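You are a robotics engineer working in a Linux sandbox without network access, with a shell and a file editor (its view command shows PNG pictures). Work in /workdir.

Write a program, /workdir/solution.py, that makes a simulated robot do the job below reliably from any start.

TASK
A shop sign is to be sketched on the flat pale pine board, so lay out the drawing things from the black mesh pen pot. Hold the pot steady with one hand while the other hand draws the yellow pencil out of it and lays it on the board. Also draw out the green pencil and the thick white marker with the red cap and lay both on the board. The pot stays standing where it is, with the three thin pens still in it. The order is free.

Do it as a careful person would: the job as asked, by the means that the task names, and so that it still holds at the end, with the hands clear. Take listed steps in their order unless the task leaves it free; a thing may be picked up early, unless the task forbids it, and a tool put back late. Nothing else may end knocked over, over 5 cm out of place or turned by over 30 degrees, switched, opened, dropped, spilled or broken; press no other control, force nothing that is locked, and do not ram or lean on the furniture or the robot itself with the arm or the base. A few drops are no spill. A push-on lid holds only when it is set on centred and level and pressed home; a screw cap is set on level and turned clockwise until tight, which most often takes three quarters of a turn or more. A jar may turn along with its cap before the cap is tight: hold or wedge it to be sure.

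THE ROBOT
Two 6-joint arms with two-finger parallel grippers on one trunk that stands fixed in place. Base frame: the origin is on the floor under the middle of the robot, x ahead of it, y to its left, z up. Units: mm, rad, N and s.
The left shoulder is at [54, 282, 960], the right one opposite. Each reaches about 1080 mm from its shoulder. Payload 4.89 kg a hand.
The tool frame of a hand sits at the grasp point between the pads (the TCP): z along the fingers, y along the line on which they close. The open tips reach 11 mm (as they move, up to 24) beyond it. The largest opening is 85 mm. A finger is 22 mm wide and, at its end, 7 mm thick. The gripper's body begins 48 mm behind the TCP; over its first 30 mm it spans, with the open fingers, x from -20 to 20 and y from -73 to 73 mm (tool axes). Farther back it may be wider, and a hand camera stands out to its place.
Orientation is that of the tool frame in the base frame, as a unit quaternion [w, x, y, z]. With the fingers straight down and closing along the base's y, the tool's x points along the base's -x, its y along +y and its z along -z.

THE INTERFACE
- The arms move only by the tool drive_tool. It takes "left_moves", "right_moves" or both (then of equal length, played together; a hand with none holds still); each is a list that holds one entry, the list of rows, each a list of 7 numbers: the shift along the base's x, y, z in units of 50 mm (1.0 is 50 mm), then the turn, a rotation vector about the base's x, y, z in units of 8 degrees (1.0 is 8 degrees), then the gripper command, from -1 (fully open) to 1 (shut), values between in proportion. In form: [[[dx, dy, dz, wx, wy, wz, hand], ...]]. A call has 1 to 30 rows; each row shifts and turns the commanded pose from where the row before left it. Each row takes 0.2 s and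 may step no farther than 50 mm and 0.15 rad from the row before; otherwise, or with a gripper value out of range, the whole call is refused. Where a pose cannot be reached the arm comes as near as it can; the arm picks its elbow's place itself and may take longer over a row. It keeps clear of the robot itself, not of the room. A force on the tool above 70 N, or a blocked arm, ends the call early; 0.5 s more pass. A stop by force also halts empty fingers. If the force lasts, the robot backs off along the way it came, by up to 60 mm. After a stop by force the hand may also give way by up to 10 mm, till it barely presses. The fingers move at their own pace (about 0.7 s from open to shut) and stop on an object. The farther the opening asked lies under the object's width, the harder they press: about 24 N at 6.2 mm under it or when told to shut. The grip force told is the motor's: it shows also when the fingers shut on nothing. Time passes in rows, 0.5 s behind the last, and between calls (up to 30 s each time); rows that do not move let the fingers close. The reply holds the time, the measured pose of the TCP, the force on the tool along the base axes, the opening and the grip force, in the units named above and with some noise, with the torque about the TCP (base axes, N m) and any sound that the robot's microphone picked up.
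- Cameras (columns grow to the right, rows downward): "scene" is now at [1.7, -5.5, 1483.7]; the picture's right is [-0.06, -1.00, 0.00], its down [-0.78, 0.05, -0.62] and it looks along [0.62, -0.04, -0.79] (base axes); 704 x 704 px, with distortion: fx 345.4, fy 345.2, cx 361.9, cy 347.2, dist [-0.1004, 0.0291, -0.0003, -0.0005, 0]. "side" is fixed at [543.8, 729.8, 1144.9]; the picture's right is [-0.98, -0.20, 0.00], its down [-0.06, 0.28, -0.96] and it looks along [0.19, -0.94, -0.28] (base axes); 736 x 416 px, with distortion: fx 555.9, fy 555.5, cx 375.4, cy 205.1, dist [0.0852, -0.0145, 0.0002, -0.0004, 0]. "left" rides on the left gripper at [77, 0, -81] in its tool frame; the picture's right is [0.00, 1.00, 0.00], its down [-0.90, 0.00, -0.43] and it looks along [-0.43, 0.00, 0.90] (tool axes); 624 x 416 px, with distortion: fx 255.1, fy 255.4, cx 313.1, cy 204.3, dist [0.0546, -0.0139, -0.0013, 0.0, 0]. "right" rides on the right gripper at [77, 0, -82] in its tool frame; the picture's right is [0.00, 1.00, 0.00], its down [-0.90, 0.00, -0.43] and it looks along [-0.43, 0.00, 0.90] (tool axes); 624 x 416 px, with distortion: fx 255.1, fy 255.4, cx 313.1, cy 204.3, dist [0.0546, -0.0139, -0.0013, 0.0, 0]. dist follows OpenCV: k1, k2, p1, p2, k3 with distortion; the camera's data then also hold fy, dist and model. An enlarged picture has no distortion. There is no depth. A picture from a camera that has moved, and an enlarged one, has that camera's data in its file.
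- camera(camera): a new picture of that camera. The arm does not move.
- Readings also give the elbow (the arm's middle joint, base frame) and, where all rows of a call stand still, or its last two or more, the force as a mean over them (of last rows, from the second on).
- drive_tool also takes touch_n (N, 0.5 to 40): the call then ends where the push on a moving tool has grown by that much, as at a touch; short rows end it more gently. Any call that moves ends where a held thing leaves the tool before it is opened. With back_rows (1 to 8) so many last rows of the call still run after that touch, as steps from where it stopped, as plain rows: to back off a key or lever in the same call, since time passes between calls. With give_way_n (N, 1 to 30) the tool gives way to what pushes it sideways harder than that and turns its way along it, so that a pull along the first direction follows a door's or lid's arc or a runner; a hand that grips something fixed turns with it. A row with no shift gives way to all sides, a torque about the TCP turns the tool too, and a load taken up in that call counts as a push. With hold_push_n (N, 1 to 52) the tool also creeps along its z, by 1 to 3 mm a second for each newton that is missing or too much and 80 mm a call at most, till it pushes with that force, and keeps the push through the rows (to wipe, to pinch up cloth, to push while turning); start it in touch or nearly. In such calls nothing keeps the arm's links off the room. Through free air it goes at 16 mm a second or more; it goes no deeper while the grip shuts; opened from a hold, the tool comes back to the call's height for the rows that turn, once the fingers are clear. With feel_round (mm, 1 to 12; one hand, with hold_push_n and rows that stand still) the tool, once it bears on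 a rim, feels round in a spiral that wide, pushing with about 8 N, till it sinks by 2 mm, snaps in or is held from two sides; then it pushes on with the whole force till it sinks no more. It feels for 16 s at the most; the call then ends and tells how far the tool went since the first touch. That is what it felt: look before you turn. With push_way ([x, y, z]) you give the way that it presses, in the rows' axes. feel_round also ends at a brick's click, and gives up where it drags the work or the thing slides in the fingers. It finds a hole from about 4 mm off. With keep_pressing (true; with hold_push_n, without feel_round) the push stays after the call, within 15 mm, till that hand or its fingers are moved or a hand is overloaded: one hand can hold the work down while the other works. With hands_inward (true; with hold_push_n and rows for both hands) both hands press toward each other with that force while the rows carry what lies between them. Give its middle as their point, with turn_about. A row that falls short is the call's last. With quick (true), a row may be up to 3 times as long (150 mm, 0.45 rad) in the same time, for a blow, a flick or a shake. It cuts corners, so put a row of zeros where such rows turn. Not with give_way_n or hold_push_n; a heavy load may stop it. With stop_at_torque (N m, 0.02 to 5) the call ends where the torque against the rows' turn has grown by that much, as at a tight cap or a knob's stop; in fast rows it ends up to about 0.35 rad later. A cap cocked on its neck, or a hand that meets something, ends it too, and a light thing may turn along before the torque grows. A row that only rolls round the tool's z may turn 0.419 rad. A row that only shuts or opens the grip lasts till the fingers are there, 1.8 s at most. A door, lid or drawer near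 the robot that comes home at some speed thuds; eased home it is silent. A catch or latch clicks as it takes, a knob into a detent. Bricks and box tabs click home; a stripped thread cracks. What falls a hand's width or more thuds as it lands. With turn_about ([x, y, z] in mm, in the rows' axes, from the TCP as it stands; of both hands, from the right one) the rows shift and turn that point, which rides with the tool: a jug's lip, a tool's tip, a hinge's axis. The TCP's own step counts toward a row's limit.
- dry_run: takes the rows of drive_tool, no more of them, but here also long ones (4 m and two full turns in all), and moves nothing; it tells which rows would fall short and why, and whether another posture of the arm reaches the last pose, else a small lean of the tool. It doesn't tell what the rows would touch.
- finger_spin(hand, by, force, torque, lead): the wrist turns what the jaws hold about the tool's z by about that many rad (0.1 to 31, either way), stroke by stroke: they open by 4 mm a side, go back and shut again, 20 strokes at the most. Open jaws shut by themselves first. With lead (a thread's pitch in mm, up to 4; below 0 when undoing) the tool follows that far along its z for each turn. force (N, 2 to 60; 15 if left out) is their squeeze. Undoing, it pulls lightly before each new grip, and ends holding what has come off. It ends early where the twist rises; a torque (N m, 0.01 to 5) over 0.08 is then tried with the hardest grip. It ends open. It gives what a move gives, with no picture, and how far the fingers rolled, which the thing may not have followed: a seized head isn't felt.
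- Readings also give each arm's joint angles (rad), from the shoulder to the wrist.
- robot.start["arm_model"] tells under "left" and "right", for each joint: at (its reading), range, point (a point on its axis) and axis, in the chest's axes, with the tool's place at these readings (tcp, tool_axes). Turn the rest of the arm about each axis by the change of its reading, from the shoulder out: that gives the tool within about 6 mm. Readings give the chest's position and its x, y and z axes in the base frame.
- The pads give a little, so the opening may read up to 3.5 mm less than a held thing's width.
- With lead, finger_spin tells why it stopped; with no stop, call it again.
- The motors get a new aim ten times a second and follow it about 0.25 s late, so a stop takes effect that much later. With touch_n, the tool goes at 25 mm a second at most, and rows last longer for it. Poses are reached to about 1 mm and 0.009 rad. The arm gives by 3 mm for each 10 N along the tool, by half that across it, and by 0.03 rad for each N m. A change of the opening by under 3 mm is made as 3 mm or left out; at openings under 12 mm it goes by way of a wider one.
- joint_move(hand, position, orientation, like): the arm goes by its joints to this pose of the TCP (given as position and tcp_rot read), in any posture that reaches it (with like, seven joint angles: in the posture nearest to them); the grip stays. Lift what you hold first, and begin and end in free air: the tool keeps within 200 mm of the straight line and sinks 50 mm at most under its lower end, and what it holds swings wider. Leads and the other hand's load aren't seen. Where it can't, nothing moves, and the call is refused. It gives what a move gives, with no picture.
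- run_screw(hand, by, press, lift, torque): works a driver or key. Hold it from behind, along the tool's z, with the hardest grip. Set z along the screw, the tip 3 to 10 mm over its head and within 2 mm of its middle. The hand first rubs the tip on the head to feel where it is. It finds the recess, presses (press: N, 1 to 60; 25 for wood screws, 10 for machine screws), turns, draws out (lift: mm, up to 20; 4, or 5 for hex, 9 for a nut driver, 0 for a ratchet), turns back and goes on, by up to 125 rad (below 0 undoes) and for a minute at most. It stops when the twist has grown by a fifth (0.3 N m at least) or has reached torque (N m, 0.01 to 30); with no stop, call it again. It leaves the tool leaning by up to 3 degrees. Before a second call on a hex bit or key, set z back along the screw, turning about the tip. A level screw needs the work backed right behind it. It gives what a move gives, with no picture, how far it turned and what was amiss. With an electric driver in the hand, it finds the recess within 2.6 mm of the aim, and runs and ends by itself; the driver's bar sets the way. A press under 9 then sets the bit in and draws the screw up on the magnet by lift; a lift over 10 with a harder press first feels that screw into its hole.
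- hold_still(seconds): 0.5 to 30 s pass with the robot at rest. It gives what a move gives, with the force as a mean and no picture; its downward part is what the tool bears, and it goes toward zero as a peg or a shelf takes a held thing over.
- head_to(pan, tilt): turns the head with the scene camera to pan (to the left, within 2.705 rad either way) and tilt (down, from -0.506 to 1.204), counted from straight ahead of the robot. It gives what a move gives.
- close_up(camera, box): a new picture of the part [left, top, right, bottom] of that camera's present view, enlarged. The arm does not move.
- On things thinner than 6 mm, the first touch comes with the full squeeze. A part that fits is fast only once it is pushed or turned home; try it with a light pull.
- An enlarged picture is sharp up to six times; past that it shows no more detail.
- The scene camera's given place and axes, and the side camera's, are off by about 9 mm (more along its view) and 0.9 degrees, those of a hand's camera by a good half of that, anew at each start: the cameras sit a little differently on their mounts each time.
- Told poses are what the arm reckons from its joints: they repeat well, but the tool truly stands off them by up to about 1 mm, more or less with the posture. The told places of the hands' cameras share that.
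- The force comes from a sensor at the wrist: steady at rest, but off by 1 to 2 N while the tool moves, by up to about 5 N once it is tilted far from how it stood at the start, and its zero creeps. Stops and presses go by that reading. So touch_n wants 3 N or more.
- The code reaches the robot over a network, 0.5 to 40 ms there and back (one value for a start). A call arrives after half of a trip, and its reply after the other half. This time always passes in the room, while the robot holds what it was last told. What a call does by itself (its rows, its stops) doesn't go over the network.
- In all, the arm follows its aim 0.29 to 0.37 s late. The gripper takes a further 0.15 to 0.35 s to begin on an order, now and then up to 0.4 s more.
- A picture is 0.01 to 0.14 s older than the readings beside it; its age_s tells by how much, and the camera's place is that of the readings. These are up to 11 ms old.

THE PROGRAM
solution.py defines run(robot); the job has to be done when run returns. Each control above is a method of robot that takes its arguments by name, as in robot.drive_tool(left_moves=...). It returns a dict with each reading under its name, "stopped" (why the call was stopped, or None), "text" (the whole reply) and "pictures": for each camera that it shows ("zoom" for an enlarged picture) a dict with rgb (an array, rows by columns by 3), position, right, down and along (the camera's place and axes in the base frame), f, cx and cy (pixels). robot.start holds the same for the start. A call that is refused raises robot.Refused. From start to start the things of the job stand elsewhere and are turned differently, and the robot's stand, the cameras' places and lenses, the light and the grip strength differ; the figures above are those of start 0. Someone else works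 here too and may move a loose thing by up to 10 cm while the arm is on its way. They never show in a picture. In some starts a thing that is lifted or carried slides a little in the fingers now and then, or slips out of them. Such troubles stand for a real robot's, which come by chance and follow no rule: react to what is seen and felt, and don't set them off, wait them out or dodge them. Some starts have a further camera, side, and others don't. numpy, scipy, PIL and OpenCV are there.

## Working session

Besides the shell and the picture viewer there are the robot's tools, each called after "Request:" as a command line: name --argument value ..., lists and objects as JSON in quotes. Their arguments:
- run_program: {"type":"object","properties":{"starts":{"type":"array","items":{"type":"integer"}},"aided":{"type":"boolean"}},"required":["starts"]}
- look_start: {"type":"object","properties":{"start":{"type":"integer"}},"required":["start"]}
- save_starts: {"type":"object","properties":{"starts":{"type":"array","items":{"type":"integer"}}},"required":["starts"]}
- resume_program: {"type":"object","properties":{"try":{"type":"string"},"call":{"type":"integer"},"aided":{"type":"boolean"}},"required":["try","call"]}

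Start 0 reads:
clock: 0.0
left_position: [540.5, 265.2, 1077.7]
left_tcp_rot: [0.0, 0.0, 1.0, 0.0]
left_contact_force: [0.0, 0.0, 0.0]
left_torque: [0.0, 0.0, 0.0]
left_finger_gap: 85.0
left_grip_force: 0.1
left_joint angles: [0.042, 0.0, 0.0, 1.738, 1.738, 1.571, 0.042]
left_elbow: [59.9, 413.0, 1385.0]
right_position: [545.7, -126.9, 1097.0]
right_tcp_rot: [0.001, 0.001, 1.0, 0.001]
right_contact_force: [0.0, 0.0, 0.0]
right_torque: [0.0, 0.0, 0.0]
right_finger_gap: 85.0
right_grip_force: 0.1
right_joint angles: [0.304, 0.145, 0.0, 1.532, 1.679, 1.571, 0.305]
right_elbow: [116.2, -395.1, 1381.1]
chest position: [-0.0, -0.1, 960.0]
chest axes: [[1.0, -0.0004, 0.0], [0.0004, 1.0, 0.0], [0.0, 0.0, 1.0]]
head pan, tilt: [-0.061, 0.904]
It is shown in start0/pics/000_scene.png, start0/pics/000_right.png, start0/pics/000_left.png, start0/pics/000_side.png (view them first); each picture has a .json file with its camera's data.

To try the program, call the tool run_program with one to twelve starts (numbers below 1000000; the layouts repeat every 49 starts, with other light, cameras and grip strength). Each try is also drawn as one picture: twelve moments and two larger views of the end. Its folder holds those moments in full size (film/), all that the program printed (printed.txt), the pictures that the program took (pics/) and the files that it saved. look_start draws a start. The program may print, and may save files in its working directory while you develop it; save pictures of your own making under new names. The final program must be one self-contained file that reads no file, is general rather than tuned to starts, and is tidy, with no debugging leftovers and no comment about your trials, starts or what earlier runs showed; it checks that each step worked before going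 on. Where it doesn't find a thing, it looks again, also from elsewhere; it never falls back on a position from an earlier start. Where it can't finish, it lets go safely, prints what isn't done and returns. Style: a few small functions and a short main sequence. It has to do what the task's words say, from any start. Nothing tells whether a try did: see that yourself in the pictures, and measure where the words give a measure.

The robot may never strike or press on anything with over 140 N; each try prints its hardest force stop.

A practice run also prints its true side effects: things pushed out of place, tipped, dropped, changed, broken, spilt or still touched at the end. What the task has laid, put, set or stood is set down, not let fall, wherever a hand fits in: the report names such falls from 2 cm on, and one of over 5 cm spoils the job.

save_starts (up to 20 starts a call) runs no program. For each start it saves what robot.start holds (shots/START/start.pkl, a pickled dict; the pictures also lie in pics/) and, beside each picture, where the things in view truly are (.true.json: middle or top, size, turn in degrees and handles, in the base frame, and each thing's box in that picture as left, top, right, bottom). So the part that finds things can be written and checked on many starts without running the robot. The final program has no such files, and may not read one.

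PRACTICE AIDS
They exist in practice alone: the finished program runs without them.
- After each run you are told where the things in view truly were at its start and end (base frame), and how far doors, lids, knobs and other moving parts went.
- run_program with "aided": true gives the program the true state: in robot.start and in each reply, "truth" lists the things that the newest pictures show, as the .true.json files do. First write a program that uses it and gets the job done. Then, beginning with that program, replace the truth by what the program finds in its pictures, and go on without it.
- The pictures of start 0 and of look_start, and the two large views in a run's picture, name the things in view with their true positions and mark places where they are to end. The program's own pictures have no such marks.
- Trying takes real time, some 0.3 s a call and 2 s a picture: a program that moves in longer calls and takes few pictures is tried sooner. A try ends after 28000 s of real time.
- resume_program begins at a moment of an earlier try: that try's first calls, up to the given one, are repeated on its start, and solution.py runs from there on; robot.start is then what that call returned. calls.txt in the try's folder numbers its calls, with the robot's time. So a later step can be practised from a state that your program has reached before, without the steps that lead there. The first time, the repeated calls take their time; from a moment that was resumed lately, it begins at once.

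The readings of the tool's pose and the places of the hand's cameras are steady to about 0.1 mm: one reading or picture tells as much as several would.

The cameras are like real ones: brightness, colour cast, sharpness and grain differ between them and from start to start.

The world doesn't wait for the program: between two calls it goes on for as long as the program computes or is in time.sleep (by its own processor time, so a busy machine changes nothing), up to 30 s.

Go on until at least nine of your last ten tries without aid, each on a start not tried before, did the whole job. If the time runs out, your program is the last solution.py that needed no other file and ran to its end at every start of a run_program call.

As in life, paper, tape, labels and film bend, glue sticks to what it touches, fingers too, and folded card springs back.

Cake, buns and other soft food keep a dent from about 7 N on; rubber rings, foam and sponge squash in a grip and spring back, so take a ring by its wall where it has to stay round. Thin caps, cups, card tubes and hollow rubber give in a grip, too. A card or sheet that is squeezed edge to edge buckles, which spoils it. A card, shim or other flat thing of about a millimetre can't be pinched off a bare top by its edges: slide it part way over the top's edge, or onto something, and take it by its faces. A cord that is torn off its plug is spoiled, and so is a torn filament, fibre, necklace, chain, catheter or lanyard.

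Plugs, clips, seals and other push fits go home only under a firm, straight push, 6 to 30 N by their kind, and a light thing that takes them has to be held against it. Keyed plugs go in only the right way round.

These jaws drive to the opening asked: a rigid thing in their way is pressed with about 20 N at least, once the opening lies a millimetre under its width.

```bash
cd /workdir; ls -laR . | head -50; for f in start0/pics/*.json; do echo $f; cat $f; echo; done; nproc; free -g; python3 -V; pip list 2>/dev/null
```

```text
.:
total 16
drwxr-xr-x  4 agent agent 4096 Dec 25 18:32 .
drwxr-xr-x 22 root  root  4096 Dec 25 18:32 ..
drwxr-xr-x  2 agent agent 4096 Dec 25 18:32 pics
drwxr-xr-x  3 agent agent 4096 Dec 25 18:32 start0

./pics:
total 8
drwxr-xr-x 2 agent agent 4096 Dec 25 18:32 .
drwxr-xr-x 4 agent agent 4096 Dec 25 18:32 ..

./start0:
total 12
drwxr-xr-x 3 agent agent 4096 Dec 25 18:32 .
drwxr-xr-x 4 agent agent 4096 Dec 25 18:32 ..
drwxr-xr-x 2 agent agent 4096 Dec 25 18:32 pics

./start0/pics:
total 1812
drwxr-xr-x 2 agent agent   4096 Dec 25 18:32 .
drwxr-xr-x 3 agent agent   4096 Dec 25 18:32 ..
-rw-r--r-- 1 agent agent    266 Jan  1  1970 000_left.json
-rw-r--r-- 1 agent agent 340846 Jan  1  1970 000_left.png
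-rw-r--r-- 1 agent agent    266 Jan  1  1970 000_right.json
-rw-r--r-- 1 agent agent 406024 Jan  1  1970 000_right.png
-rw-r--r-- 1 agent agent    274 Jan  1  1970 000_scene.json
-rw-r--r-- 1 agent agent 686239 Jan  1  1970 000_scene.png
-rw-r--r-- 1 agent agent    274 Jan  1  1970 000_side.json
-rw-r--r-- 1 agent agent 387520 Jan  1  1970 000_side.png
start0/pics/000_left.json
{"position": [463.0, 265.3, 1157.8], "right": [0.0, 1.0, 0.0006], "down": [0.9032, -0.0003, 0.4292], "along": [0.4292, 0.0005, -0.9032], "f": 255.1, "cx": 313.1, "cy": 204.3, "fy": 255.4, "dist": [0.0546, -0.0139, -0.0013, 0.0, 0], "model": "radial", "age_s": 0.038}
start0/pics/000_right.json
{"position": [469.2, -126.1, 1178.8], "right": [0.0013, 1.0, 0.0018], "down": [0.9029, -0.0019, 0.43], "along": [0.43, 0.0011, -0.9029], "f": 255.1, "cx": 313.1, "cy": 204.3, "fy": 255.4, "dist": [0.0546, -0.0139, -0.0013, 0.0, 0], "model": "radial", "age_s": 0.043}
start0/pics/000_scene.json
{"position": [1.7, -5.5, 1483.7], "right": [-0.0613, -0.9981, 0.0], "down": [-0.7848, 0.0482, -0.6179], "along": [0.6167, -0.0379, -0.7863], "f": 345.4, "cx": 361.9, "cy": 347.2, "fy": 345.2, "dist": [-0.1004, 0.0291, -0.0003, -0.0005, 0], "model": "radial", "age_s": 0.031}
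start0/pics/000_side.json
{"position": [543.8, 729.8, 1144.9], "right": [-0.98, -0.1992, 0.0], "down": [-0.0559, 0.2751, -0.9598], "along": [0.1912, -0.9406, -0.2807], "f": 555.9, "cx": 375.4, "cy": 205.1, "fy": 555.5, "dist": [0.0852, -0.0145, 0.0002, -0.0004, 0], "model": "radial", "age_s": 0.029}
2
               total        used        free      shared  buff/cache   available
Mem:               3           0           3           0           0           3
Swap:              0           0           0
Python 3.13.15
```

View /workdir/start0/pics/000_scene.png

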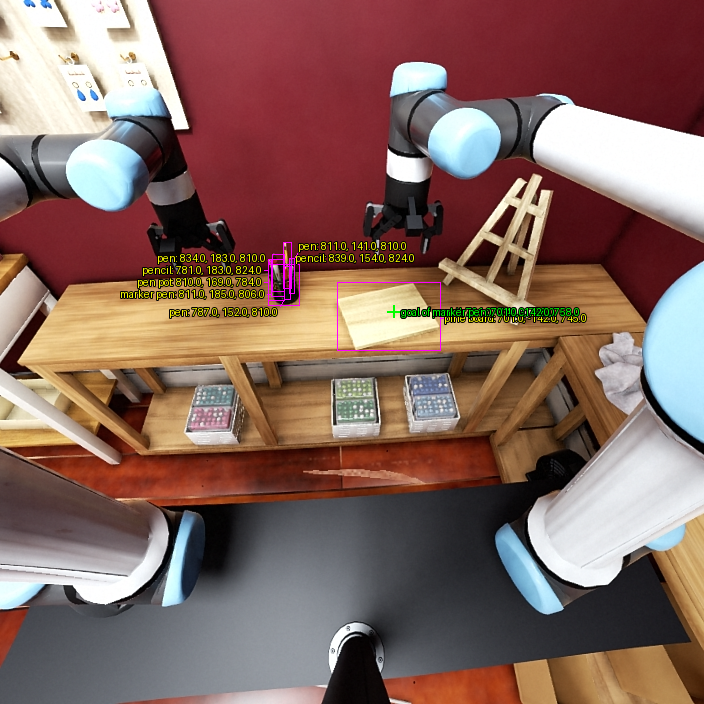

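View /workdir/start0/pics/000_right.png

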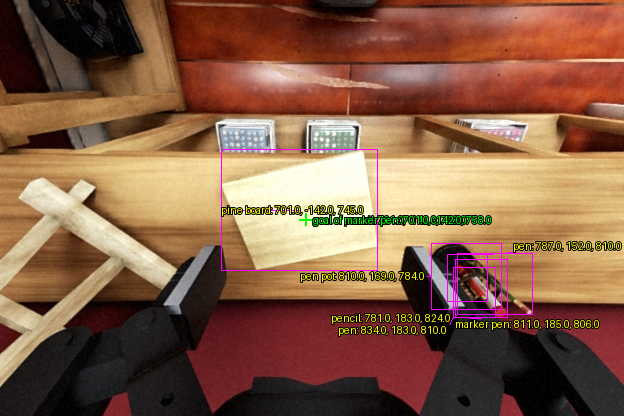

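View /workdir/start0/pics/000_left.png

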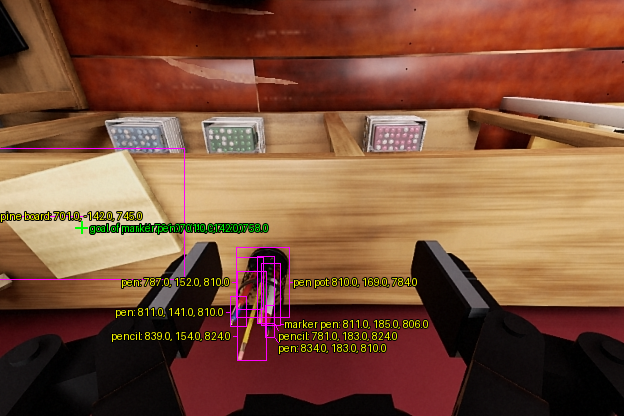

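View /workdir/start0/pics/000_side.png

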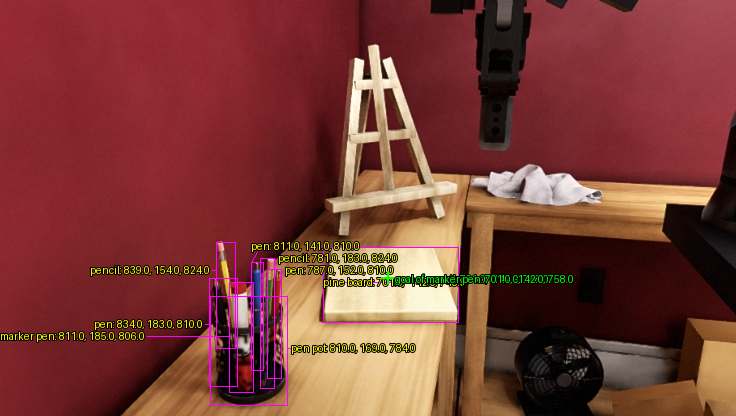

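Request:
save_starts --starts '[0,1,2,3,4,5,6,7,8,9,10,11,12,13,14,15,16,17,18,19]'

```text
shots/0: start.pkl, pics/000_scene.true.json, pics/000_right.true.json, pics/000_left.true.json, pics/000_side.true.json
shots/1: start.pkl, pics/000_scene.true.json, pics/000_right.true.json, pics/000_left.true.json, pics/000_side.true.json
shots/2: start.pkl, pics/000_scene.true.json, pics/000_right.true.json, pics/000_left.true.json, pics/000_side.true.json
shots/3: start.pkl, pics/000_scene.true.json, pics/000_right.true.json, pics/000_left.true.json, pics/000_side.true.json
shots/4: start.pkl, pics/000_scene.true.json, pics/000_right.true.json, pics/000_left.true.json, pics/000_side.true.json
shots/5: start.pkl, pics/000_scene.true.json, pics/000_right.true.json, pics/000_left.true.json, pics/000_side.true.json
shots/6: start.pkl, pics/000_scene.true.json, pics/000_right.true.json, pics/000_left.true.json, pics/000_side.true.json
shots/7: start.pkl, pics/000_scene.true.json, pics/000_right.true.json, pics/000_left.true.json, pics/000_side.true.json
shots/8: start.pkl, pics/000_scene.true.json, pics/000_right.true.json, pics/000_left.true.json, pics/000_side.true.json
shots/9: start.pkl, pics/000_scene.true.json, pics/000_right.true.json, pics/000_left.true.json, pics/000_side.true.json
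shots/10: start.pkl, pics/000_scene.true.json, pics/000_right.true.json, pics/000_left.true.json, pics/000_side.true.json
shots/11: start.pkl, pics/000_scene.true.json, pics/000_right.true.json, pics/000_left.true.json, pics/000_side.true.json
shots/12: start.pkl, pics/000_scene.true.json, pics/000_right.true.json, pics/000_left.true.json, pics/000_side.true.json
shots/13: start.pkl, pics/000_scene.true.json, pics/000_right.true.json, pics/000_left.true.json, pics/000_side.true.json
shots/14: start.pkl, pics/000_scene.true.json, pics/000_right.true.json, pics/000_left.true.json, pics/000_side.true.json
shots/15: start.pkl, pics/000_scene.true.json, pics/000_right.true.json, pics/000_left.true.json, pics/000_side.true.json
shots/16: start.pkl, pics/000_scene.true.json, pics/000_right.true.json, pics/000_left.true.json, pics/000_side.true.json
shots/17: start.pkl, pics/000_scene.true.json, pics/000_right.true.json, pics/000_left.true.json, pics/000_side.true.json
shots/18: start.pkl, pics/000_scene.true.json, pics/000_right.true.json, pics/000_left.true.json, pics/000_side.true.json
shots/19: start.pkl, pics/000_scene.true.json, pics/000_right.true.json, pics/000_left.true.json, pics/000_side.true.json
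```

```bash
cd /workdir; ls shots/0 shots/0/pics; cat shots/0/pics/000_scene.true.json; echo; python3 -c "
import pickle
d=pickle.load(open('shots/0/start.pkl','rb'))
for k,v in d.items():
    if k=='pictures':
        for c,p in v.items(): print(c,{a:(b if a!='rgb' else b.shape) for a,b in p.items()})
    else: print(k,':',v)
"; python3 -c "
import numpy,scipy,cv2,PIL;print(numpy.__version__,scipy.__version__,cv2.__version__,PIL.__version__)
import importlib
for m in ['torch','sklearn','matplotlib','numba','mujoco','skimage']:
    try: importlib.import_module(m);print(m,'ok')
    except Exception as e: print(m,'no')
"; which gcc g++ cc
```

```text
shots/0:
pics
start.pkl

shots/0/pics:
000_left.json
000_left.png
000_left.true.json
000_right.json
000_right.png
000_right.true.json
000_scene.json
000_scene.png
000_scene.true.json
000_side.json
000_side.png
000_side.true.json
{"time_s": 0.0, "things": [{"name": "pen pot", "centre": [810.0, 169.0, 784.0], "size": [80.0, 80.0, 98.0], "yaw": -87.0, "tilt": 0, "foot_top_z": [735.0, 833.0], "box": [268, 264, 299, 305]}, {"name": "pencil", "centre": [839.0, 154.0, 824.0], "size": [172.0, 8.0, 8.0], "yaw": 154.0, "tilt": 96, "foot_top_z": [738.0, 910.0], "box": [283, 242, 291, 288]}, {"name": "pine board", "centre": [701.0, -142.0, 745.0], "size": [200.0, 260.0, 20.0], "yaw": 14.0, "tilt": 0, "foot_top_z": [735.0, 755.0], "box": [337, 282, 440, 350]}, {"name": "pencil", "centre": [781.0, 183.0, 824.0], "size": [172.0, 8.0, 8.0], "yaw": -25.0, "tilt": 83, "foot_top_z": [738.0, 910.0], "box": [268, 259, 284, 300]}, {"name": "marker pen", "centre": [811.0, 185.0, 806.0], "size": [135.0, 20.0, 18.0], "yaw": 20.0, "tilt": 90, "foot_top_z": [739.0, 874.0], "box": [271, 259, 284, 296]}, {"name": "pen", "centre": [787.0, 152.0, 810.0],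 "size": [142.0, 12.0, 10.0], "yaw": 33.0, "tilt": 83, "foot_top_z": [738.0, 881.0], "box": [284, 266, 290, 299]}, {"name": "pen", "centre": [811.0, 141.0, 810.0], "size": [142.0, 12.0, 10.0], "yaw": 95.0, "tilt": 97, "foot_top_z": [738.0, 881.0], "box": [289, 258, 294, 293]}, {"name": "pen", "centre": [834.0, 183.0, 810.0], "size": [142.0, 12.0, 10.0], "yaw": -151.0, "tilt": 91, "foot_top_z": [738.0, 881.0], "box": [272, 254, 284, 291]}]}
stopped : None
text : clock: 0.0
left_position: [540.5, 265.2, 1077.7]
left_tcp_rot: [0.0, 0.0, 1.0, 0.0]
left_contact_force: [0.0, 0.0, 0.0]
left_torque: [0.0, 0.0, 0.0]
left_finger_gap: 85.0
left_grip_force: 0.1
left_joint angles: [0.042, 0.0, 0.0, 1.738, 1.738, 1.571, 0.042]
left_elbow: [59.9, 413.0, 1385.0]
right_position: [545.7, -126.9, 1097.0]
right_tcp_rot: [0.001, 0.001, 1.0, 0.001]
right_contact_force: [0.0, 0.0, 0.0]
right_torque: [0.0, 0.0, 0.0]
right_finger_gap: 85.0
right_grip_force: 0.1
right_joint angles: [0.304, 0.145, 0.0, 1.532, 1.679, 1.571, 0.305]
right_elbow: [116.2, -395.1, 1381.1]
chest position: [-0.0, -0.1, 960.0]
chest axes: [[1.0, -0.0004, 0.0], [0.0004, 1.0, 0.0], [0.0, 0.0, 1.0]]
head pan, tilt: [-0.061, 0.904]
clock : 0.0
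left_position : [540.5, 265.2, 1077.7]
left_tcp_rot : [0.0, 0.0, 1.0, 0.0]
left_contact_force : [0.0, 0.0, 0.0]
left_torque : [0.0, 0.0, 0.0]
left_finger_gap : 85.0
left_grip_force : 0.1
left_joint angles : [0.042, 0.0, 0.0, 1.738, 1.738, 1.571, 0.042]
left_elbow : [59.9, 413.0, 1385.0]
right_position : [545.7, -126.9, 1097.0]
right_tcp_rot : [0.001, 0.001, 1.0, 0.001]
right_contact_force : [0.0, 0.0, 0.0]
right_torque : [0.0, 0.0, 0.0]
right_finger_gap : 85.0
right_grip_force : 0.1
right_joint angles : [0.304, 0.145, 0.0, 1.532, 1.679, 1.571, 0.305]
right_elbow : [116.2, -395.1, 1381.1]
chest position : [-0.0, -0.1, 960.0]
chest axes : [[1.0, -0.0004, 0.0], [0.0004, 1.0, 0.0], [0.0, 0.0, 1.0]]
head pan, tilt : [-0.061, 0.904]
scene {'position': array([   1.7,   -5.5, 1483.7]), 'right': array([-0.0613, -0.9981,  0.    ]), 'down': array([-0.7848,  0.0482, -0.6179]), 'along': array([ 0.6167, -0.0379, -0.7863]), 'f': 345.4, 'cx': 361.9, 'cy': 347.2, 'fy': 345.2, 'dist': array([-0.1004,  0.0291, -0.0003, -0.0005,  0.    ]), 'model': 'radial', 'age_s': 0.031, 'rgb': (704, 704, 3)}
right {'position': array([ 469.2, -126.1, 1178.8]), 'right': array([0.0013, 1.    , 0.0018]), 'down': array([ 0.9029, -0.0019,  0.43  ]), 'along': array([ 0.43  ,  0.0011, -0.9029]), 'f': 255.1, 'cx': 313.1, 'cy': 204.3, 'fy': 255.4, 'dist': array([ 0.0546, -0.0139, -0.0013,  0.    ,  0.    ]), 'model': 'radial', 'age_s': 0.043, 'rgb': (416, 624, 3)}
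left {'position': array([ 463. ,  265.3, 1157.8]), 'right': array([0.e+00, 1.e+00, 6.e-04]), 'down': array([ 9.032e-01, -3.000e-04,  4.292e-01]), 'along': array([ 4.292e-01,  5.000e-04, -9.032e-01]), 'f': 255.1, 'cx': 313.1, 'cy': 204.3, 'fy': 255.4, 'dist': array([ 0.0546, -0.0139, -0.0013,  0.    ,  0.    ]), 'model': 'radial', 'age_s': 0.038, 'rgb': (416, 624, 3)}
side {'position': array([ 543.8,  729.8, 1144.9]), 'right': array([-0.98  , -0.1992,  0.    ]), 'down': array([-0.0559,  0.2751, -0.9598]), 'along': array([ 0.1912, -0.9406, -0.2807]), 'f': 555.9, 'cx': 375.4, 'cy': 205.1, 'fy': 555.5, 'dist': array([ 0.0852, -0.0145,  0.0002, -0.0004,  0.    ]), 'model': 'radial', 'age_s': 0.029, 'rgb': (416, 736, 3)}
arm_model : {'left': {'at': [0.04241, 0.0, 0.0, 1.73817, 1.73887, 1.57045, 0.04241], 'range': [[-2.96706, 2.96706], [-1.65806, 1.95477], [0.0, 0.0], [0.03491, 2.86234], [-1.15192, 4.76475], [-2.96706, 2.96706], [-3.05433, 3.05433]], 'point': [[60.0, 420.0, 0.0], [54.2, 282.1, 0.0], [54.2, 282.1, 0.0], [59.7, 413.0, 425.0], [445.9, 396.6, 359.7], [440.5, 269.8, 359.7], [540.5, 265.5, 259.7]], 'axis': [[0.0, 0.0, -1.0], [0.0423, 0.9991, 0.0], [0.0, 0.0, 0.0], [0.0423, 0.9991, 0.0], [-0.0423, -0.9991, 0.0], [0.9991, -0.0423, 0.0007], [-0.0007, 0.0004, 1.0]], 'slides': [False, False, False, False, False, False, False], 'tcp': [540.6, 265.4, 117.7], 'tool_axes': [[-1.0, -0.0001, -0.0007], [-0.0001, 1.0, -0.0004], [0.0007, -0.0004, -1.0]]}, 'right': {'at': [0.30456, 0.14469, 0.0, 1.53257, 1.67866, 1.57027, 0.30561], 'range': [[-2.96706, 2.96706], [-1.65806, 1.95477], [0.0, 0.0], [0.03491, 2.86234], [-1.15192, 4.76475], [-2.96706, 2.96706], [-3.05433, 3.05433]], 'point': [[60.0, -420.0, 0.0], [18.6, -288.4, 0.0], [18.6, -288.4, 0.0], [116.4, -394.9, 420.6], [488.2, -278.1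, 378.9], [450.1, -156.9, 378.9], [545.7, -126.8, 279.0]], 'axis': [[0.0, 0.0, 1.0], [-0.2999, 0.954, 0.0], [0.0, 0.0, 0.0], [-0.2999, 0.954, 0.0], [0.2999, -0.954, 0.0], [-0.954, -0.2999, -0.0014], [0.0012, 0.0009, -1.0]], 'slides': [False, False, False, False, False, False, False], 'tcp': [545.8, -126.7, 137.0], 'tool_axes': [[-1.0, 0.0011, -0.0012], [0.0011, 1.0, 0.0009], [0.0012, 0.0009, -1.0]]}}
2.3.5 1.16.1 4.12.0 12.3.0
torch no
sklearn no
matplotlib no
numba no
mujoco ok
skimage nowhich: no gcc in (/usr/local/sbin:/usr/local/bin:/usr/sbin:/usr/bin:/sbin:/bin)
which: no g++ in (/usr/local/sbin:/usr/local/bin:/usr/sbin:/usr/bin:/sbin:/bin)
which: no cc in (/usr/local/sbin:/usr/local/bin:/usr/sbin:/usr/bin:/sbin:/bin)
```

Request:
save_starts --starts '[20,21,22,23,24,25,26,27,28,29]'

```text
shots/20: start.pkl, pics/000_scene.true.json, pics/000_right.true.json, pics/000_left.true.json, pics/000_side.true.json
shots/21: start.pkl, pics/000_scene.true.json, pics/000_right.true.json, pics/000_left.true.json, pics/000_side.true.json
shots/22: start.pkl, pics/000_scene.true.json, pics/000_right.true.json, pics/000_left.true.json, pics/000_side.true.json
shots/23: start.pkl, pics/000_scene.true.json, pics/000_right.true.json, pics/000_left.true.json, pics/000_side.true.json
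shots/24: start.pkl, pics/000_scene.true.json, pics/000_right.true.json, pics/000_left.true.json, pics/000_side.true.json
shots/25: start.pkl, pics/000_scene.true.json, pics/000_right.true.json, pics/000_left.true.json, pics/000_side.true.json
shots/26: start.pkl, pics/000_scene.true.json, pics/000_right.true.json, pics/000_left.true.json, pics/000_side.true.json
shots/27: start.pkl, pics/000_scene.true.json, pics/000_right.true.json, pics/000_left.true.json, pics/000_side.true.json
shots/28: start.pkl, pics/000_scene.true.json, pics/000_right.true.json, pics/000_left.true.json, pics/000_side.true.json
shots/29: start.pkl, pics/000_scene.true.json, pics/000_right.true.json, pics/000_left.true.json, pics/000_side.true.json
```

```bash
cd /workdir; cat > t_list.py <<'E'
import json,glob,pickle,numpy as np,sys
for s in range(int(sys.argv[1]),int(sys.argv[2])):
    d=pickle.load(open(f'shots/{s}/start.pkl','rb'))
    th={}
    for f in glob.glob(f'shots/{s}/pics/*.true.json'):
        for t in json.load(open(f))['things']:
            th[(t['name'],tuple(t['centre']))]=t
    print('==',s,list(d['pictures']),d['left_position'],d['right_position'],d['head pan, tilt'],d['chest position'])
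    pot=[t for t in th.values() if t['name']=='pen pot'][0]
    for t in sorted(th.values(),key=lambda t:t['name']):
        rel=np.array(t['centre'])-pot['centre']
        print('   ',t['name'],t['centre'],rel if t['name'] not in('pen pot','pine board') else '',t['size'],t['yaw'],t['tilt'],t['foot_top_z'])
E
python3 t_list.py 0 12
```

```text
== 0 ['scene', 'right', 'left', 'side'] [540.5, 265.2, 1077.7] [545.7, -126.9, 1097.0] [-0.061, 0.904] [-0.0, -0.1, 960.0]
    marker pen [811.0, 185.0, 806.0] [ 1. 16. 22.] [135.0, 20.0, 18.0] 20.0 90 [739.0, 874.0]
    pen [787.0, 152.0, 810.0] [-23. -17.  26.] [142.0, 12.0, 10.0] 33.0 83 [738.0, 881.0]
    pen [811.0, 141.0, 810.0] [  1. -28.  26.] [142.0, 12.0, 10.0] 95.0 97 [738.0, 881.0]
    pen [834.0, 183.0, 810.0] [24. 14. 26.] [142.0, 12.0, 10.0] -151.0 91 [738.0, 881.0]
    pen pot [810.0, 169.0, 784.0]  [80.0, 80.0, 98.0] -87.0 0 [735.0, 833.0]
    pencil [839.0, 154.0, 824.0] [ 29. -15.  40.] [172.0, 8.0, 8.0] 154.0 96 [738.0, 910.0]
    pencil [781.0, 183.0, 824.0] [-29.  14.  40.] [172.0, 8.0, 8.0] -25.0 83 [738.0, 910.0]
    pine board [701.0, -142.0, 745.0]  [200.0, 260.0, 20.0] 14.0 0 [735.0, 755.0]
== 1 ['scene', 'right', 'left', 'side'] [527.2, 191.4, 1026.7] [667.9, -180.5, 1030.6] [-0.106, 0.925] [0.1, -0.2, 960.0]
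    marker pen [818.0, 90.0, 806.0] [-13.  10.  22.] [135.0, 20.0, 18.0] 74.0 90 [739.0, 874.0]
    pen [831.0, 51.0, 810.0] [  0. -29.  26.] [142.0, 12.0, 10.0] 88.0 83 [738.0, 881.0]
    pen [854.0, 64.0, 810.0] [ 23. -16.  26.] [142.0, 12.0, 10.0] 150.0 97 [738.0, 881.0]
    pen [833.0, 108.0, 810.0] [ 2. 28. 26.] [142.0, 12.0, 10.0] -96.0 91 [738.0, 881.0]
    pen pot [831.0, 80.0, 784.0]  [80.0, 80.0, 98.0] -32.0 0 [735.0, 833.0]
    pencil [859.0, 95.0, 824.0] [28. 15. 40.] [172.0, 8.0, 8.0] -151.0 96 [738.0, 910.0]
    pencil [803.0, 64.0, 824.0] [-28. -16.  40.] [172.0, 8.0, 8.0] 30.0 83 [738.0, 910.0]
    pine board [731.0, -148.0, 745.0]  [200.0, 260.0, 20.0] -131.0 0 [735.0, 755.0]
    table easel [808.0, -520.0, 938.0] [ -23. -600.  154.] [320.0, 244.0, 406.0] -138.0 0 [735.0, 1141.0]
== 2 ['scene', 'right', 'left', 'side'] [503.4, 337.4, 1025.8] [623.8, -181.6, 1078.9] [-0.028, 0.703] [-0.0, -0.1, 959.9]
    marker pen [649.0, 138.0, 806.0] [-16.  -5.  22.] [135.0, 20.0, 18.0] 130.0 90 [739.0, 874.0]
    pen [643.0, 160.0, 810.0] [-22.  17.  26.] [142.0, 12.0, 10.0] -41.0 91 [738.0, 881.0]
    pen [691.0, 153.0, 810.0] [26. 10. 26.] [142.0, 12.0, 10.0] -155.0 97 [738.0, 881.0]
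    pen [689.0, 127.0, 810.0] [ 24. -16.  26.] [142.0, 12.0, 10.0] 143.0 83 [738.0, 881.0]
    pen pot [665.0, 143.0, 784.0]  [80.0, 80.0, 98.0] 23.0 0 [735.0, 833.0]
    pencil [669.0, 175.0, 824.0] [ 4. 32. 40.] [172.0, 8.0, 8.0] -96.0 96 [738.0, 910.0]
    pencil [662.0, 111.0, 824.0] [ -3. -32.  40.] [172.0, 8.0, 8.0] 85.0 83 [738.0, 910.0]
    pine board [741.0, -94.0, 745.0]  [200.0, 260.0, 20.0] -139.0 0 [735.0, 755.0]
    table easel [808.0, -520.0, 938.0] [ 143. -663.  154.] [320.0, 244.0, 406.0] -138.0 0 [735.0, 1141.0]
== 3 ['scene', 'right', 'left', 'side'] [449.0, 465.9, 1020.6] [559.7, -23.4, 1086.2] [0.162, 0.925] [-0.0, -0.1, 960.0]
    marker pen [711.0, 357.0, 806.0] [ 5. 16. 22.] [135.0, 20.0, 18.0] 6.0 90 [739.0, 874.0]
    pen [679.0, 330.0, 810.0] [-27. -11.  26.] [142.0, 12.0, 10.0] 19.0 83 [738.0, 881.0]
    pen [700.0, 313.0, 810.0] [ -6. -28.  26.] [142.0, 12.0, 10.0] 81.0 97 [738.0, 881.0]
    pen [733.0, 349.0, 810.0] [27.  8. 26.] [142.0, 12.0, 10.0] -165.0 91 [738.0, 881.0]
    pen pot [706.0, 341.0, 784.0]  [80.0, 80.0, 98.0] -101.0 0 [735.0, 833.0]
    pencil [730.0, 320.0, 824.0] [ 24. -21.  40.] [172.0, 8.0, 8.0] 140.0 96 [738.0, 910.0]
    pencil [682.0, 361.0, 824.0] [-24.  20.  40.] [172.0, 8.0, 8.0] -39.0 83 [738.0, 910.0]
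    pine board [678.0, -109.0, 745.0]  [200.0, 260.0, 20.0] -8.0 0 [735.0, 755.0]
== 4 ['scene', 'right', 'left', 'side'] [562.1, 363.7, 1049.9] [557.2, -58.4, 1082.1] [0.014, 0.766] [0.0, 0.0, 959.8]
    earring card [906.0, 470.0, 1306.0] [ 51. 184. 522.] [60.0, 6.0, 98.0] -90.0 0 [1257.0, 1355.0]
    marker pen [860.0, 270.0, 806.0] [  5. -16.  22.] [135.0, 20.0, 18.0] -138.0 90 [739.0, 874.0]
    pen [844.0, 311.0, 810.0] [-11.  25.  26.] [142.0, 12.0, 10.0] -62.0 97 [738.0, 881.0]
    pen [839.0, 263.0, 810.0] [-16. -23.  26.] [142.0, 12.0, 10.0] 52.0 91 [738.0, 881.0]
    pen [870.0, 310.0, 810.0] [15. 24. 26.] [142.0, 12.0, 10.0] -124.0 83 [738.0, 881.0]
    pen pot [855.0, 286.0, 784.0]  [80.0, 80.0, 98.0] 116.0 0 [735.0, 833.0]
    pencil [823.0, 288.0, 824.0] [-32.   2.  40.] [172.0, 8.0, 8.0] -3.0 96 [738.0, 910.0]
    pencil [887.0, 284.0, 824.0] [32. -2. 40.] [172.0, 8.0, 8.0] 178.0 83 [738.0, 910.0]
    pine board [768.0, -74.0, 745.0]  [200.0, 260.0, 20.0] -163.0 0 [735.0, 755.0]
== 5 ['scene', 'right', 'left', 'side'] [513.1, 380.2, 1024.1] [552.4, -94.3, 1083.4] [-0.007, 0.953] [-0.0, 0.2, 960.0]
    marker pen [695.0, 212.0, 806.0] [ 10. -14.  22.] [135.0, 20.0, 18.0] -121.0 90 [739.0, 874.0]
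    pen [667.0, 247.0, 810.0] [-18.  21.  26.] [142.0, 12.0, 10.0] -46.0 97 [738.0, 881.0]
    pen [693.0, 253.0, 810.0] [ 8. 27. 26.] [142.0, 12.0, 10.0] -108.0 83 [738.0, 881.0]
    pen [676.0, 199.0, 810.0] [ -9. -27.  26.] [142.0, 12.0, 10.0] 68.0 91 [738.0, 881.0]
    pen pot [685.0, 226.0, 784.0]  [80.0, 80.0, 98.0] 132.0 0 [735.0, 833.0]
    pencil [654.0, 219.0, 824.0] [-31.  -7.  40.] [172.0, 8.0, 8.0] 13.0 96 [738.0, 910.0]
    pencil [716.0, 233.0, 824.0] [31.  7. 40.] [172.0, 8.0, 8.0] -166.0 83 [738.0, 910.0]
    pine board [833.0, -187.0, 745.0]  [200.0, 260.0, 20.0] -89.0 0 [735.0, 755.0]
== 6 ['scene', 'right', 'left', 'side'] [673.3, 304.6, 1034.8] [692.9, -239.3, 1010.7] [-0.194, 0.721] [0.1, -0.1, 959.9]
    earring card [956.0, 420.0, 1306.0] [258. 323. 522.] [60.0, 6.0, 98.0] -90.0 0 [1257.0, 1355.0]
    marker pen [698.0, 80.0, 806.0] [  0. -17.  22.] [135.0, 20.0, 18.0] -156.0 90 [739.0, 874.0]
    pen [695.0, 125.0, 810.0] [-3. 28. 26.] [142.0, 12.0, 10.0] -80.0 97 [738.0, 881.0]
    pen [720.0, 115.0, 810.0] [22. 18. 26.] [142.0, 12.0, 10.0] -142.0 83 [738.0, 881.0]
    pen [675.0, 80.0, 810.0] [-23. -17.  26.] [142.0, 12.0, 10.0] 34.0 91 [738.0, 881.0]
    pen pot [698.0, 97.0, 784.0]  [80.0, 80.0, 98.0] 98.0 0 [735.0, 833.0]
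    pencil [668.0, 109.0, 824.0] [-30.  12.  40.] [172.0, 8.0, 8.0] -21.0 96 [738.0, 910.0]
    pencil [728.0, 85.0, 824.0] [ 30. -12.  40.] [172.0, 8.0, 8.0] 160.0 83 [738.0, 910.0]
    pine board [772.0, -187.0, 745.0]  [200.0, 260.0, 20.0] -84.0 0 [735.0, 755.0]
    table easel [858.0, -520.0, 938.0] [ 160. -617.  154.] [320.0, 244.0, 406.0] -138.0 0 [735.0, 1141.0]
== 7 ['scene', 'right', 'left', 'side'] [530.2, 379.0, 1023.6] [549.3, -109.7, 1112.7] [0.112, 0.81] [-0.1, -0.0, 960.0]
    marker pen [856.0, 279.0, 806.0] [15. -7. 22.] [135.0, 20.0, 18.0] -92.0 90 [739.0, 874.0]
    pen [815.0, 296.0, 810.0] [-26.  10.  26.] [142.0, 12.0, 10.0] -16.0 97 [738.0, 881.0]
    pen [834.0, 314.0, 810.0] [-7. 28. 26.] [142.0, 12.0, 10.0] -78.0 83 [738.0, 881.0]
    pen [846.0, 258.0, 810.0] [  5. -28.  26.] [142.0, 12.0, 10.0] 98.0 91 [738.0, 881.0]
    pen pot [841.0, 286.0, 784.0]  [80.0, 80.0, 98.0] 162.0 0 [735.0, 833.0]
    pencil [817.0, 265.0, 824.0] [-24. -21.  40.] [172.0, 8.0, 8.0] 43.0 96 [738.0, 910.0]
    pencil [865.0, 308.0, 824.0] [24. 22. 40.] [172.0, 8.0, 8.0] -136.0 83 [738.0, 910.0]
    pine board [734.0, 29.0, 745.0]  [200.0, 260.0, 20.0] -169.0 0 [735.0, 755.0]
    table easel [808.0, -470.0, 938.0] [ -33. -756.  154.] [320.0, 244.0, 406.0] -138.0 0 [735.0, 1141.0]
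== 8 ['scene', 'right', 'left', 'side'] [647.4, 481.2, 1023.1] [471.2, -53.1, 1114.4] [0.037, 0.723] [0.1, -0.1, 960.1]
    earring card [906.0, 490.0, 1306.0] [181. 200. 522.] [60.0, 6.0, 98.0] -90.0 0 [1257.0, 1355.0]
    earring card [906.0, 370.0, 1306.0] [181.  80. 522.] [60.0, 6.0, 98.0] -90.0 0 [1257.0, 1355.0]
    marker pen [711.0, 281.0, 806.0] [-14.  -9.  22.] [135.0, 20.0, 18.0] 146.0 90 [739.0, 874.0]
    pen [699.0, 301.0, 810.0] [-26.  11.  26.] [142.0, 12.0, 10.0] -25.0 91 [738.0, 881.0]
    pen [747.0, 307.0, 810.0] [22. 17. 26.] [142.0, 12.0, 10.0] -139.0 97 [738.0, 881.0]
    pen [752.0, 281.0, 810.0] [27. -9. 26.] [142.0, 12.0, 10.0] 159.0 83 [738.0, 881.0]
    pen pot [725.0, 290.0, 784.0]  [80.0, 80.0, 98.0] 39.0 0 [735.0, 833.0]
    pencil [720.0, 322.0, 824.0] [-5. 32. 40.] [172.0, 8.0, 8.0] -80.0 96 [738.0, 910.0]
    pencil [731.0, 259.0, 824.0] [  6. -31.  40.] [172.0, 8.0, 8.0] 102.0 83 [738.0, 910.0]
    pine board [772.0, -169.0, 745.0]  [200.0, 260.0, 20.0] 127.0 0 [735.0, 755.0]
== 9 ['scene', 'right', 'left', 'side'] [548.0, 328.0, 1108.4] [535.6, -165.6, 1061.3] [0.037, 0.707] [-0.2, 0.2, 960.0]
    marker pen [816.0, 92.0, 806.0] [17.  0. 22.] [135.0, 20.0, 18.0] -64.0 90 [739.0, 874.0]
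    pen [771.0, 88.0, 810.0] [-28.  -4.  26.] [142.0, 12.0, 10.0] 11.0 97 [738.0, 881.0]
    pen [780.0, 113.0, 810.0] [-19.  21.  26.] [142.0, 12.0, 10.0] -51.0 83 [738.0, 881.0]
    pen [816.0, 69.0, 810.0] [ 17. -23.  26.] [142.0, 12.0, 10.0] 125.0 91 [738.0, 881.0]
    pen pot [799.0, 92.0, 784.0]  [80.0, 80.0, 98.0] -171.0 0 [735.0, 833.0]
    pencil [788.0, 62.0, 824.0] [-11. -30.  40.] [172.0, 8.0, 8.0] 70.0 96 [738.0, 910.0]
    pencil [810.0, 122.0, 824.0] [11. 30. 40.] [172.0, 8.0, 8.0] -109.0 83 [738.0, 910.0]
    pine board [932.0, -138.0, 745.0]  [200.0, 260.0, 20.0] 65.0 0 [735.0, 755.0]
== 10 ['scene', 'right', 'left', 'side'] [589.4, 422.8, 1020.1] [552.5, -94.2, 1086.1] [0.103, 0.747] [-0.0, 0.0, 960.0]
    marker pen [782.0, 243.0, 806.0] [ -6. -16.  22.] [135.0, 20.0, 18.0] -178.0 90 [739.0, 874.0]
    pen [761.0, 252.0, 810.0] [-27.  -7.  26.] [142.0, 12.0, 10.0] 12.0 91 [738.0, 881.0]
    pen [796.0, 286.0, 810.0] [ 8. 27. 26.] [142.0, 12.0, 10.0] -102.0 97 [738.0, 881.0]
    pen [815.0, 268.0, 810.0] [27.  9. 26.] [142.0, 12.0, 10.0] -164.0 83 [738.0, 881.0]
    pen pot [788.0, 259.0, 784.0]  [80.0, 80.0, 98.0] 76.0 0 [735.0, 833.0]
    pencil [765.0, 281.0, 824.0] [-23.  22.  40.] [172.0, 8.0, 8.0] -43.0 96 [738.0, 910.0]
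    pencil [811.0, 237.0, 824.0] [ 23. -22.  40.] [172.0, 8.0, 8.0] 138.0 83 [738.0, 910.0]
    pine board [754.0, -155.0, 745.0]  [200.0, 260.0, 20.0] 86.0 0 [735.0, 755.0]
== 11 ['scene', 'right', 'left', 'side'] [588.7, 522.2, 1059.7] [473.8, -19.0, 1115.1] [0.124, 0.663] [0.2, 0.3, 959.9]
    earring card [906.0, 540.0, 1306.0] [235. 227. 522.] [60.0, 6.0, 98.0] -90.0 0 [1257.0, 1355.0]
    earring card [906.0, 420.0, 1306.0] [235. 107. 522.] [60.0, 6.0, 98.0] -90.0 0 [1257.0, 1355.0]
    marker pen [688.0, 312.0, 806.0] [17. -1. 22.] [135.0, 20.0, 18.0] -69.0 90 [739.0, 874.0]
    pen [654.0, 336.0, 810.0] [-17.  23.  26.] [142.0, 12.0, 10.0] -56.0 83 [738.0, 881.0]
    pen [643.0, 312.0, 810.0] [-28.  -1.  26.] [142.0, 12.0, 10.0] 6.0 97 [738.0, 881.0]
    pen [686.0, 289.0, 810.0] [ 15. -24.  26.] [142.0, 12.0, 10.0] 120.0 91 [738.0, 881.0]
    pen pot [671.0, 313.0, 784.0]  [80.0, 80.0, 98.0] -176.0 0 [735.0, 833.0]
    pencil [657.0, 284.0, 824.0] [-14. -29.  40.] [172.0, 8.0, 8.0] 65.0 96 [738.0, 910.0]
    pencil [685.0, 342.0, 824.0] [14. 29. 40.] [172.0, 8.0, 8.0] -114.0 83 [738.0, 910.0]
    pine board [815.0, -160.0, 745.0]  [200.0, 260.0, 20.0] 174.0 0 [735.0, 755.0]
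```

```bash
cd /workdir; cat > t_list2.py <<'E'
import json,glob,pickle,numpy as np,sys
for s in range(int(sys.argv[1]),int(sys.argv[2])):
    d=pickle.load(open(f'shots/{s}/start.pkl','rb'))
    th={}
    for f in glob.glob(f'shots/{s}/pics/*.true.json'):
        for t in json.load(open(f))['things']:
            th[(t['name'],tuple(t['centre']))]=t
    pot=[t for t in th.values() if t['name']=='pen pot'][0]
    b=[t for t in th.values() if t['name']=='pine board'][0]
    a=np.radians(pot['yaw']);R=np.array([[np.cos(a),np.sin(a)],[-np.sin(a),np.cos(a)]])
    out=[]
    for t in sorted(th.values(),key=lambda t:(t['name'],t['tilt'])):
        if t['name'] in('pen','pencil','marker pen'):
            rel=R@(np.array(t['centre'])-pot['centre'])[:2]
            out.append(f"{t['name'][:4]}{t['tilt']}:{np.hypot(*rel):.0f}@{np.degrees(np.arctan2(rel[1],rel[0])):.0f}")
    print(s,'side' in d['pictures'],'pot',pot['centre'],pot['yaw'],'board',b['centre'],b['yaw'],' '.join(out),[(t['name'],t['centre']) for t in th.values() if 'easel' in t['name']], set(t['name'] for t in th.values())-{'pen','pencil','marker pen','pen pot','pine board','table easel','earring card'})
E
python3 t_list2.py 0 30
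python3 - <<'E'
from PIL import Image
import pickle
for k in range(2):
    W=Image.new('RGB',(4*500,3*400))
    for i in range(12):
        d=pickle.load(open(f'/workdir/shots/{k*12+i}/start.pkl','rb'))
        im=Image.fromarray(d['pictures']['scene']['rgb']).crop((100,50,600,450))
        W.paste(im,((i%4)*500,(i//4)*400))
    W.save(f'/workdir/pics/m{k}.png')
E
```

```text
0 True pot [810.0, 169.0, 784.0] -87.0 board [701.0, -142.0, 745.0] 14.0 mark90:16@173 pen83:29@-57 pen91:28@117 pen97:28@-1 penc83:32@-119 penc96:33@60 [] set()
1 True pot [831.0, 80.0, 784.0] -32.0 board [731.0, -148.0, 745.0] -131.0 mark90:16@174 pen83:29@-58 pen91:28@118 pen97:28@-3 penc83:32@-118 penc96:32@60 [('table easel', [808.0, -520.0, 938.0])] set()
2 True pot [665.0, 143.0, 784.0] 23.0 board [741.0, -94.0, 745.0] -139.0 mark90:17@174 pen83:29@-57 pen91:28@119 pen97:28@-2 penc83:32@-118 penc96:32@60 [('table easel', [808.0, -520.0, 938.0])] set()
3 True pot [706.0, 341.0, 784.0] -101.0 board [678.0, -109.0, 745.0] -8.0 mark90:17@174 pen83:29@-57 pen91:28@118 pen97:29@-1 penc83:31@-119 penc96:32@60 [] set()
4 True pot [855.0, 286.0, 784.0] 116.0 board [768.0, -74.0, 745.0] -163.0 mark90:17@171 pen83:28@-58 pen91:28@119 pen97:27@-2 penc83:32@-120 penc96:32@60 [] set()
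5 True pot [685.0, 226.0, 784.0] 132.0 board [833.0, -187.0, 745.0] -89.0 mark90:17@174 pen83:28@-59 pen91:28@120 pen97:28@-1 penc83:32@-119 penc96:32@61 [] set()
6 True pot [698.0, 97.0, 784.0] 98.0 board [772.0, -187.0, 745.0] -84.0 mark90:17@172 pen83:28@-59 pen91:29@118 pen97:28@-2 penc83:32@-120 penc96:32@60 [('table easel', [858.0, -520.0, 938.0])] set()
7 True pot [841.0, 286.0, 784.0] 162.0 board [734.0, 29.0, 745.0] -169.0 mark90:17@173 pen83:29@-58 pen91:28@118 pen97:28@-3 penc83:33@-119 penc96:32@59 [('table easel', [808.0, -470.0, 938.0])] set()
8 True pot [725.0, 290.0, 784.0] 39.0 board [772.0, -169.0, 745.0] 127.0 mark90:17@174 pen83:28@-57 pen91:28@118 pen97:28@-1 penc83:32@-118 penc96:32@60 [] set()
9 True pot [799.0, 92.0, 784.0] -171.0 board [932.0, -138.0, 745.0] 65.0 mark90:17@171 pen83:28@-57 pen91:29@117 pen97:28@-1 penc83:32@-119 penc96:32@61 [] set()
10 True pot [788.0, 259.0, 784.0] 76.0 board [754.0, -155.0, 745.0] 86.0 mark90:17@173 pen83:28@-58 pen91:28@119 pen97:28@-3 penc83:32@-120 penc96:32@60 [] set()
11 True pot [671.0, 313.0, 784.0] -176.0 board [815.0, -160.0, 745.0] 174.0 mark90:17@173 pen83:29@-58 pen91:28@118 pen97:28@-2 penc83:32@-120 penc96:32@60 [] set()
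12 True pot [913.0, 123.0, 784.0] 37.0 board [794.0, -144.0, 745.0] 4.0 mark90:17@176 penc83:32@-120 penc96:31@60 [('table easel', [858.0, -570.0, 938.0])] set()
13 True pot [855.0, -5.0, 784.0] -44.0 board [751.0, -221.0, 745.0] -5.0 mark90:17@174 pen83:30@-58 pen91:28@119 pen97:28@-1 penc83:32@-118 penc96:32@60 [('table easel', [808.0, -570.0, 938.0])] set()
14 True pot [798.0, 129.0, 784.0] -124.0 board [873.0, -116.0, 745.0] -8.0 mark90:16@171 pen83:29@-58 pen91:28@118 pen97:29@-2 penc83:31@-119 penc96:32@60 [] set()
15 True pot [820.0, 266.0, 784.0] 89.0 board [706.0, -174.0, 745.0] 81.0 mark90:17@174 pen83:29@-58 pen91:28@118 pen97:28@-1 penc83:32@-119 penc96:31@60 [('table easel', [808.0, -520.0, 938.0])] set()
16 True pot [913.0, 40.0, 784.0] 89.0 board [772.0, -185.0, 745.0] 61.0 mark90:17@174 pen83:29@-58 pen91:28@118 pen97:28@-1 penc83:32@-119 penc96:32@61 [('table easel', [858.0, -570.0, 938.0])] set()
17 True pot [665.0, 213.0, 784.0] 162.0 board [742.0, -122.0, 745.0] -54.0 mark90:17@173 pen83:29@-58 pen91:28@118 pen97:28@-1 penc83:32@-121 penc96:33@61 [] set()
18 True pot [935.0, 171.0, 784.0] -103.0 board [743.0, -56.0, 745.0] -175.0 mark90:16@171 pen83:29@-57 pen91:28@118 pen97:29@-1 penc83:32@-118 penc96:33@60 [('table easel', [858.0, -520.0, 938.0])] set()
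19 True pot [676.0, 173.0, 784.0] 174.0 board [734.0, -90.0, 745.0] -145.0 mark90:16@172 pen83:28@-57 pen91:28@119 pen97:28@-0 penc83:32@-119 penc96:32@61 [('table easel', [808.0, -470.0, 938.0])] set()
20 True pot [766.0, 67.0, 784.0] -41.0 board [794.0, -155.0, 745.0] -80.0 mark90:16@174 pen83:29@-57 pen91:28@118 pen97:28@-1 penc83:32@-119 penc96:32@59 [('table easel', [808.0, -520.0, 938.0])] set()
21 True pot [711.0, 305.0, 784.0] 23.0 board [754.0, -78.0, 745.0] -158.0 mark90:17@174 pen83:29@-58 pen91:28@119 pen97:28@-2 penc83:32@-118 penc96:31@60 [] set()
22 True pot [758.0, 122.0, 784.0] -102.0 board [773.0, -118.0, 745.0] 88.0 mark90:16@170 pen83:29@-58 pen91:28@119 pen97:29@-2 penc83:32@-119 penc96:33@59 [('table easel', [808.0, -470.0, 938.0])] set()
23 True pot [774.0, 116.0, 784.0] 68.0 board [832.0, -161.0, 745.0] 178.0 mark90:17@174 pen83:28@-58 pen91:28@118 pen97:28@-4 penc83:32@-119 penc96:32@61 [('table easel', [808.0, -520.0, 938.0])] set()
24 True pot [659.0, 216.0, 784.0] 104.0 board [750.0, -56.0, 745.0] -85.0 mark90:17@173 pen83:28@-59 pen91:28@118 pen97:28@-1 penc83:32@-120 penc96:32@60 [] set()
25 True pot [875.0, 181.0, 784.0] 110.0 board [812.0, -122.0, 745.0] 32.0 mark90:16@174 penc83:32@-119 penc96:32@61 [] set()
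26 True pot [675.0, 84.0, 784.0] -27.0 board [771.0, -133.0, 745.0] 7.0 mark90:17@174 pen83:29@-57 pen91:28@117 pen97:29@-2 penc83:32@-119 penc96:32@59 [('table easel', [808.0, -520.0, 938.0])] set()
27 True pot [691.0, 232.0, 784.0] 170.0 board [776.0, -94.0, 745.0] -156.0 mark90:17@173 pen83:28@-57 pen91:28@118 pen97:27@-0 penc83:32@-119 penc96:32@61 [] set()
28 True pot [848.0, 260.0, 784.0] -175.0 board [807.0, -27.0, 745.0] -80.0 mark90:17@172 pen83:29@-59 pen91:29@119 pen97:28@-1 penc83:32@-119 penc96:32@61 [] set()
29 True pot [750.0, 120.0, 784.0] 137.0 board [866.0, -136.0, 745.0] 89.0 mark90:17@173 pen83:28@-57 pen91:29@119 pen97:28@-2 penc83:31@-120 penc96:32@61 [('table easel', [858.0, -470.0, 938.0])] set()
```

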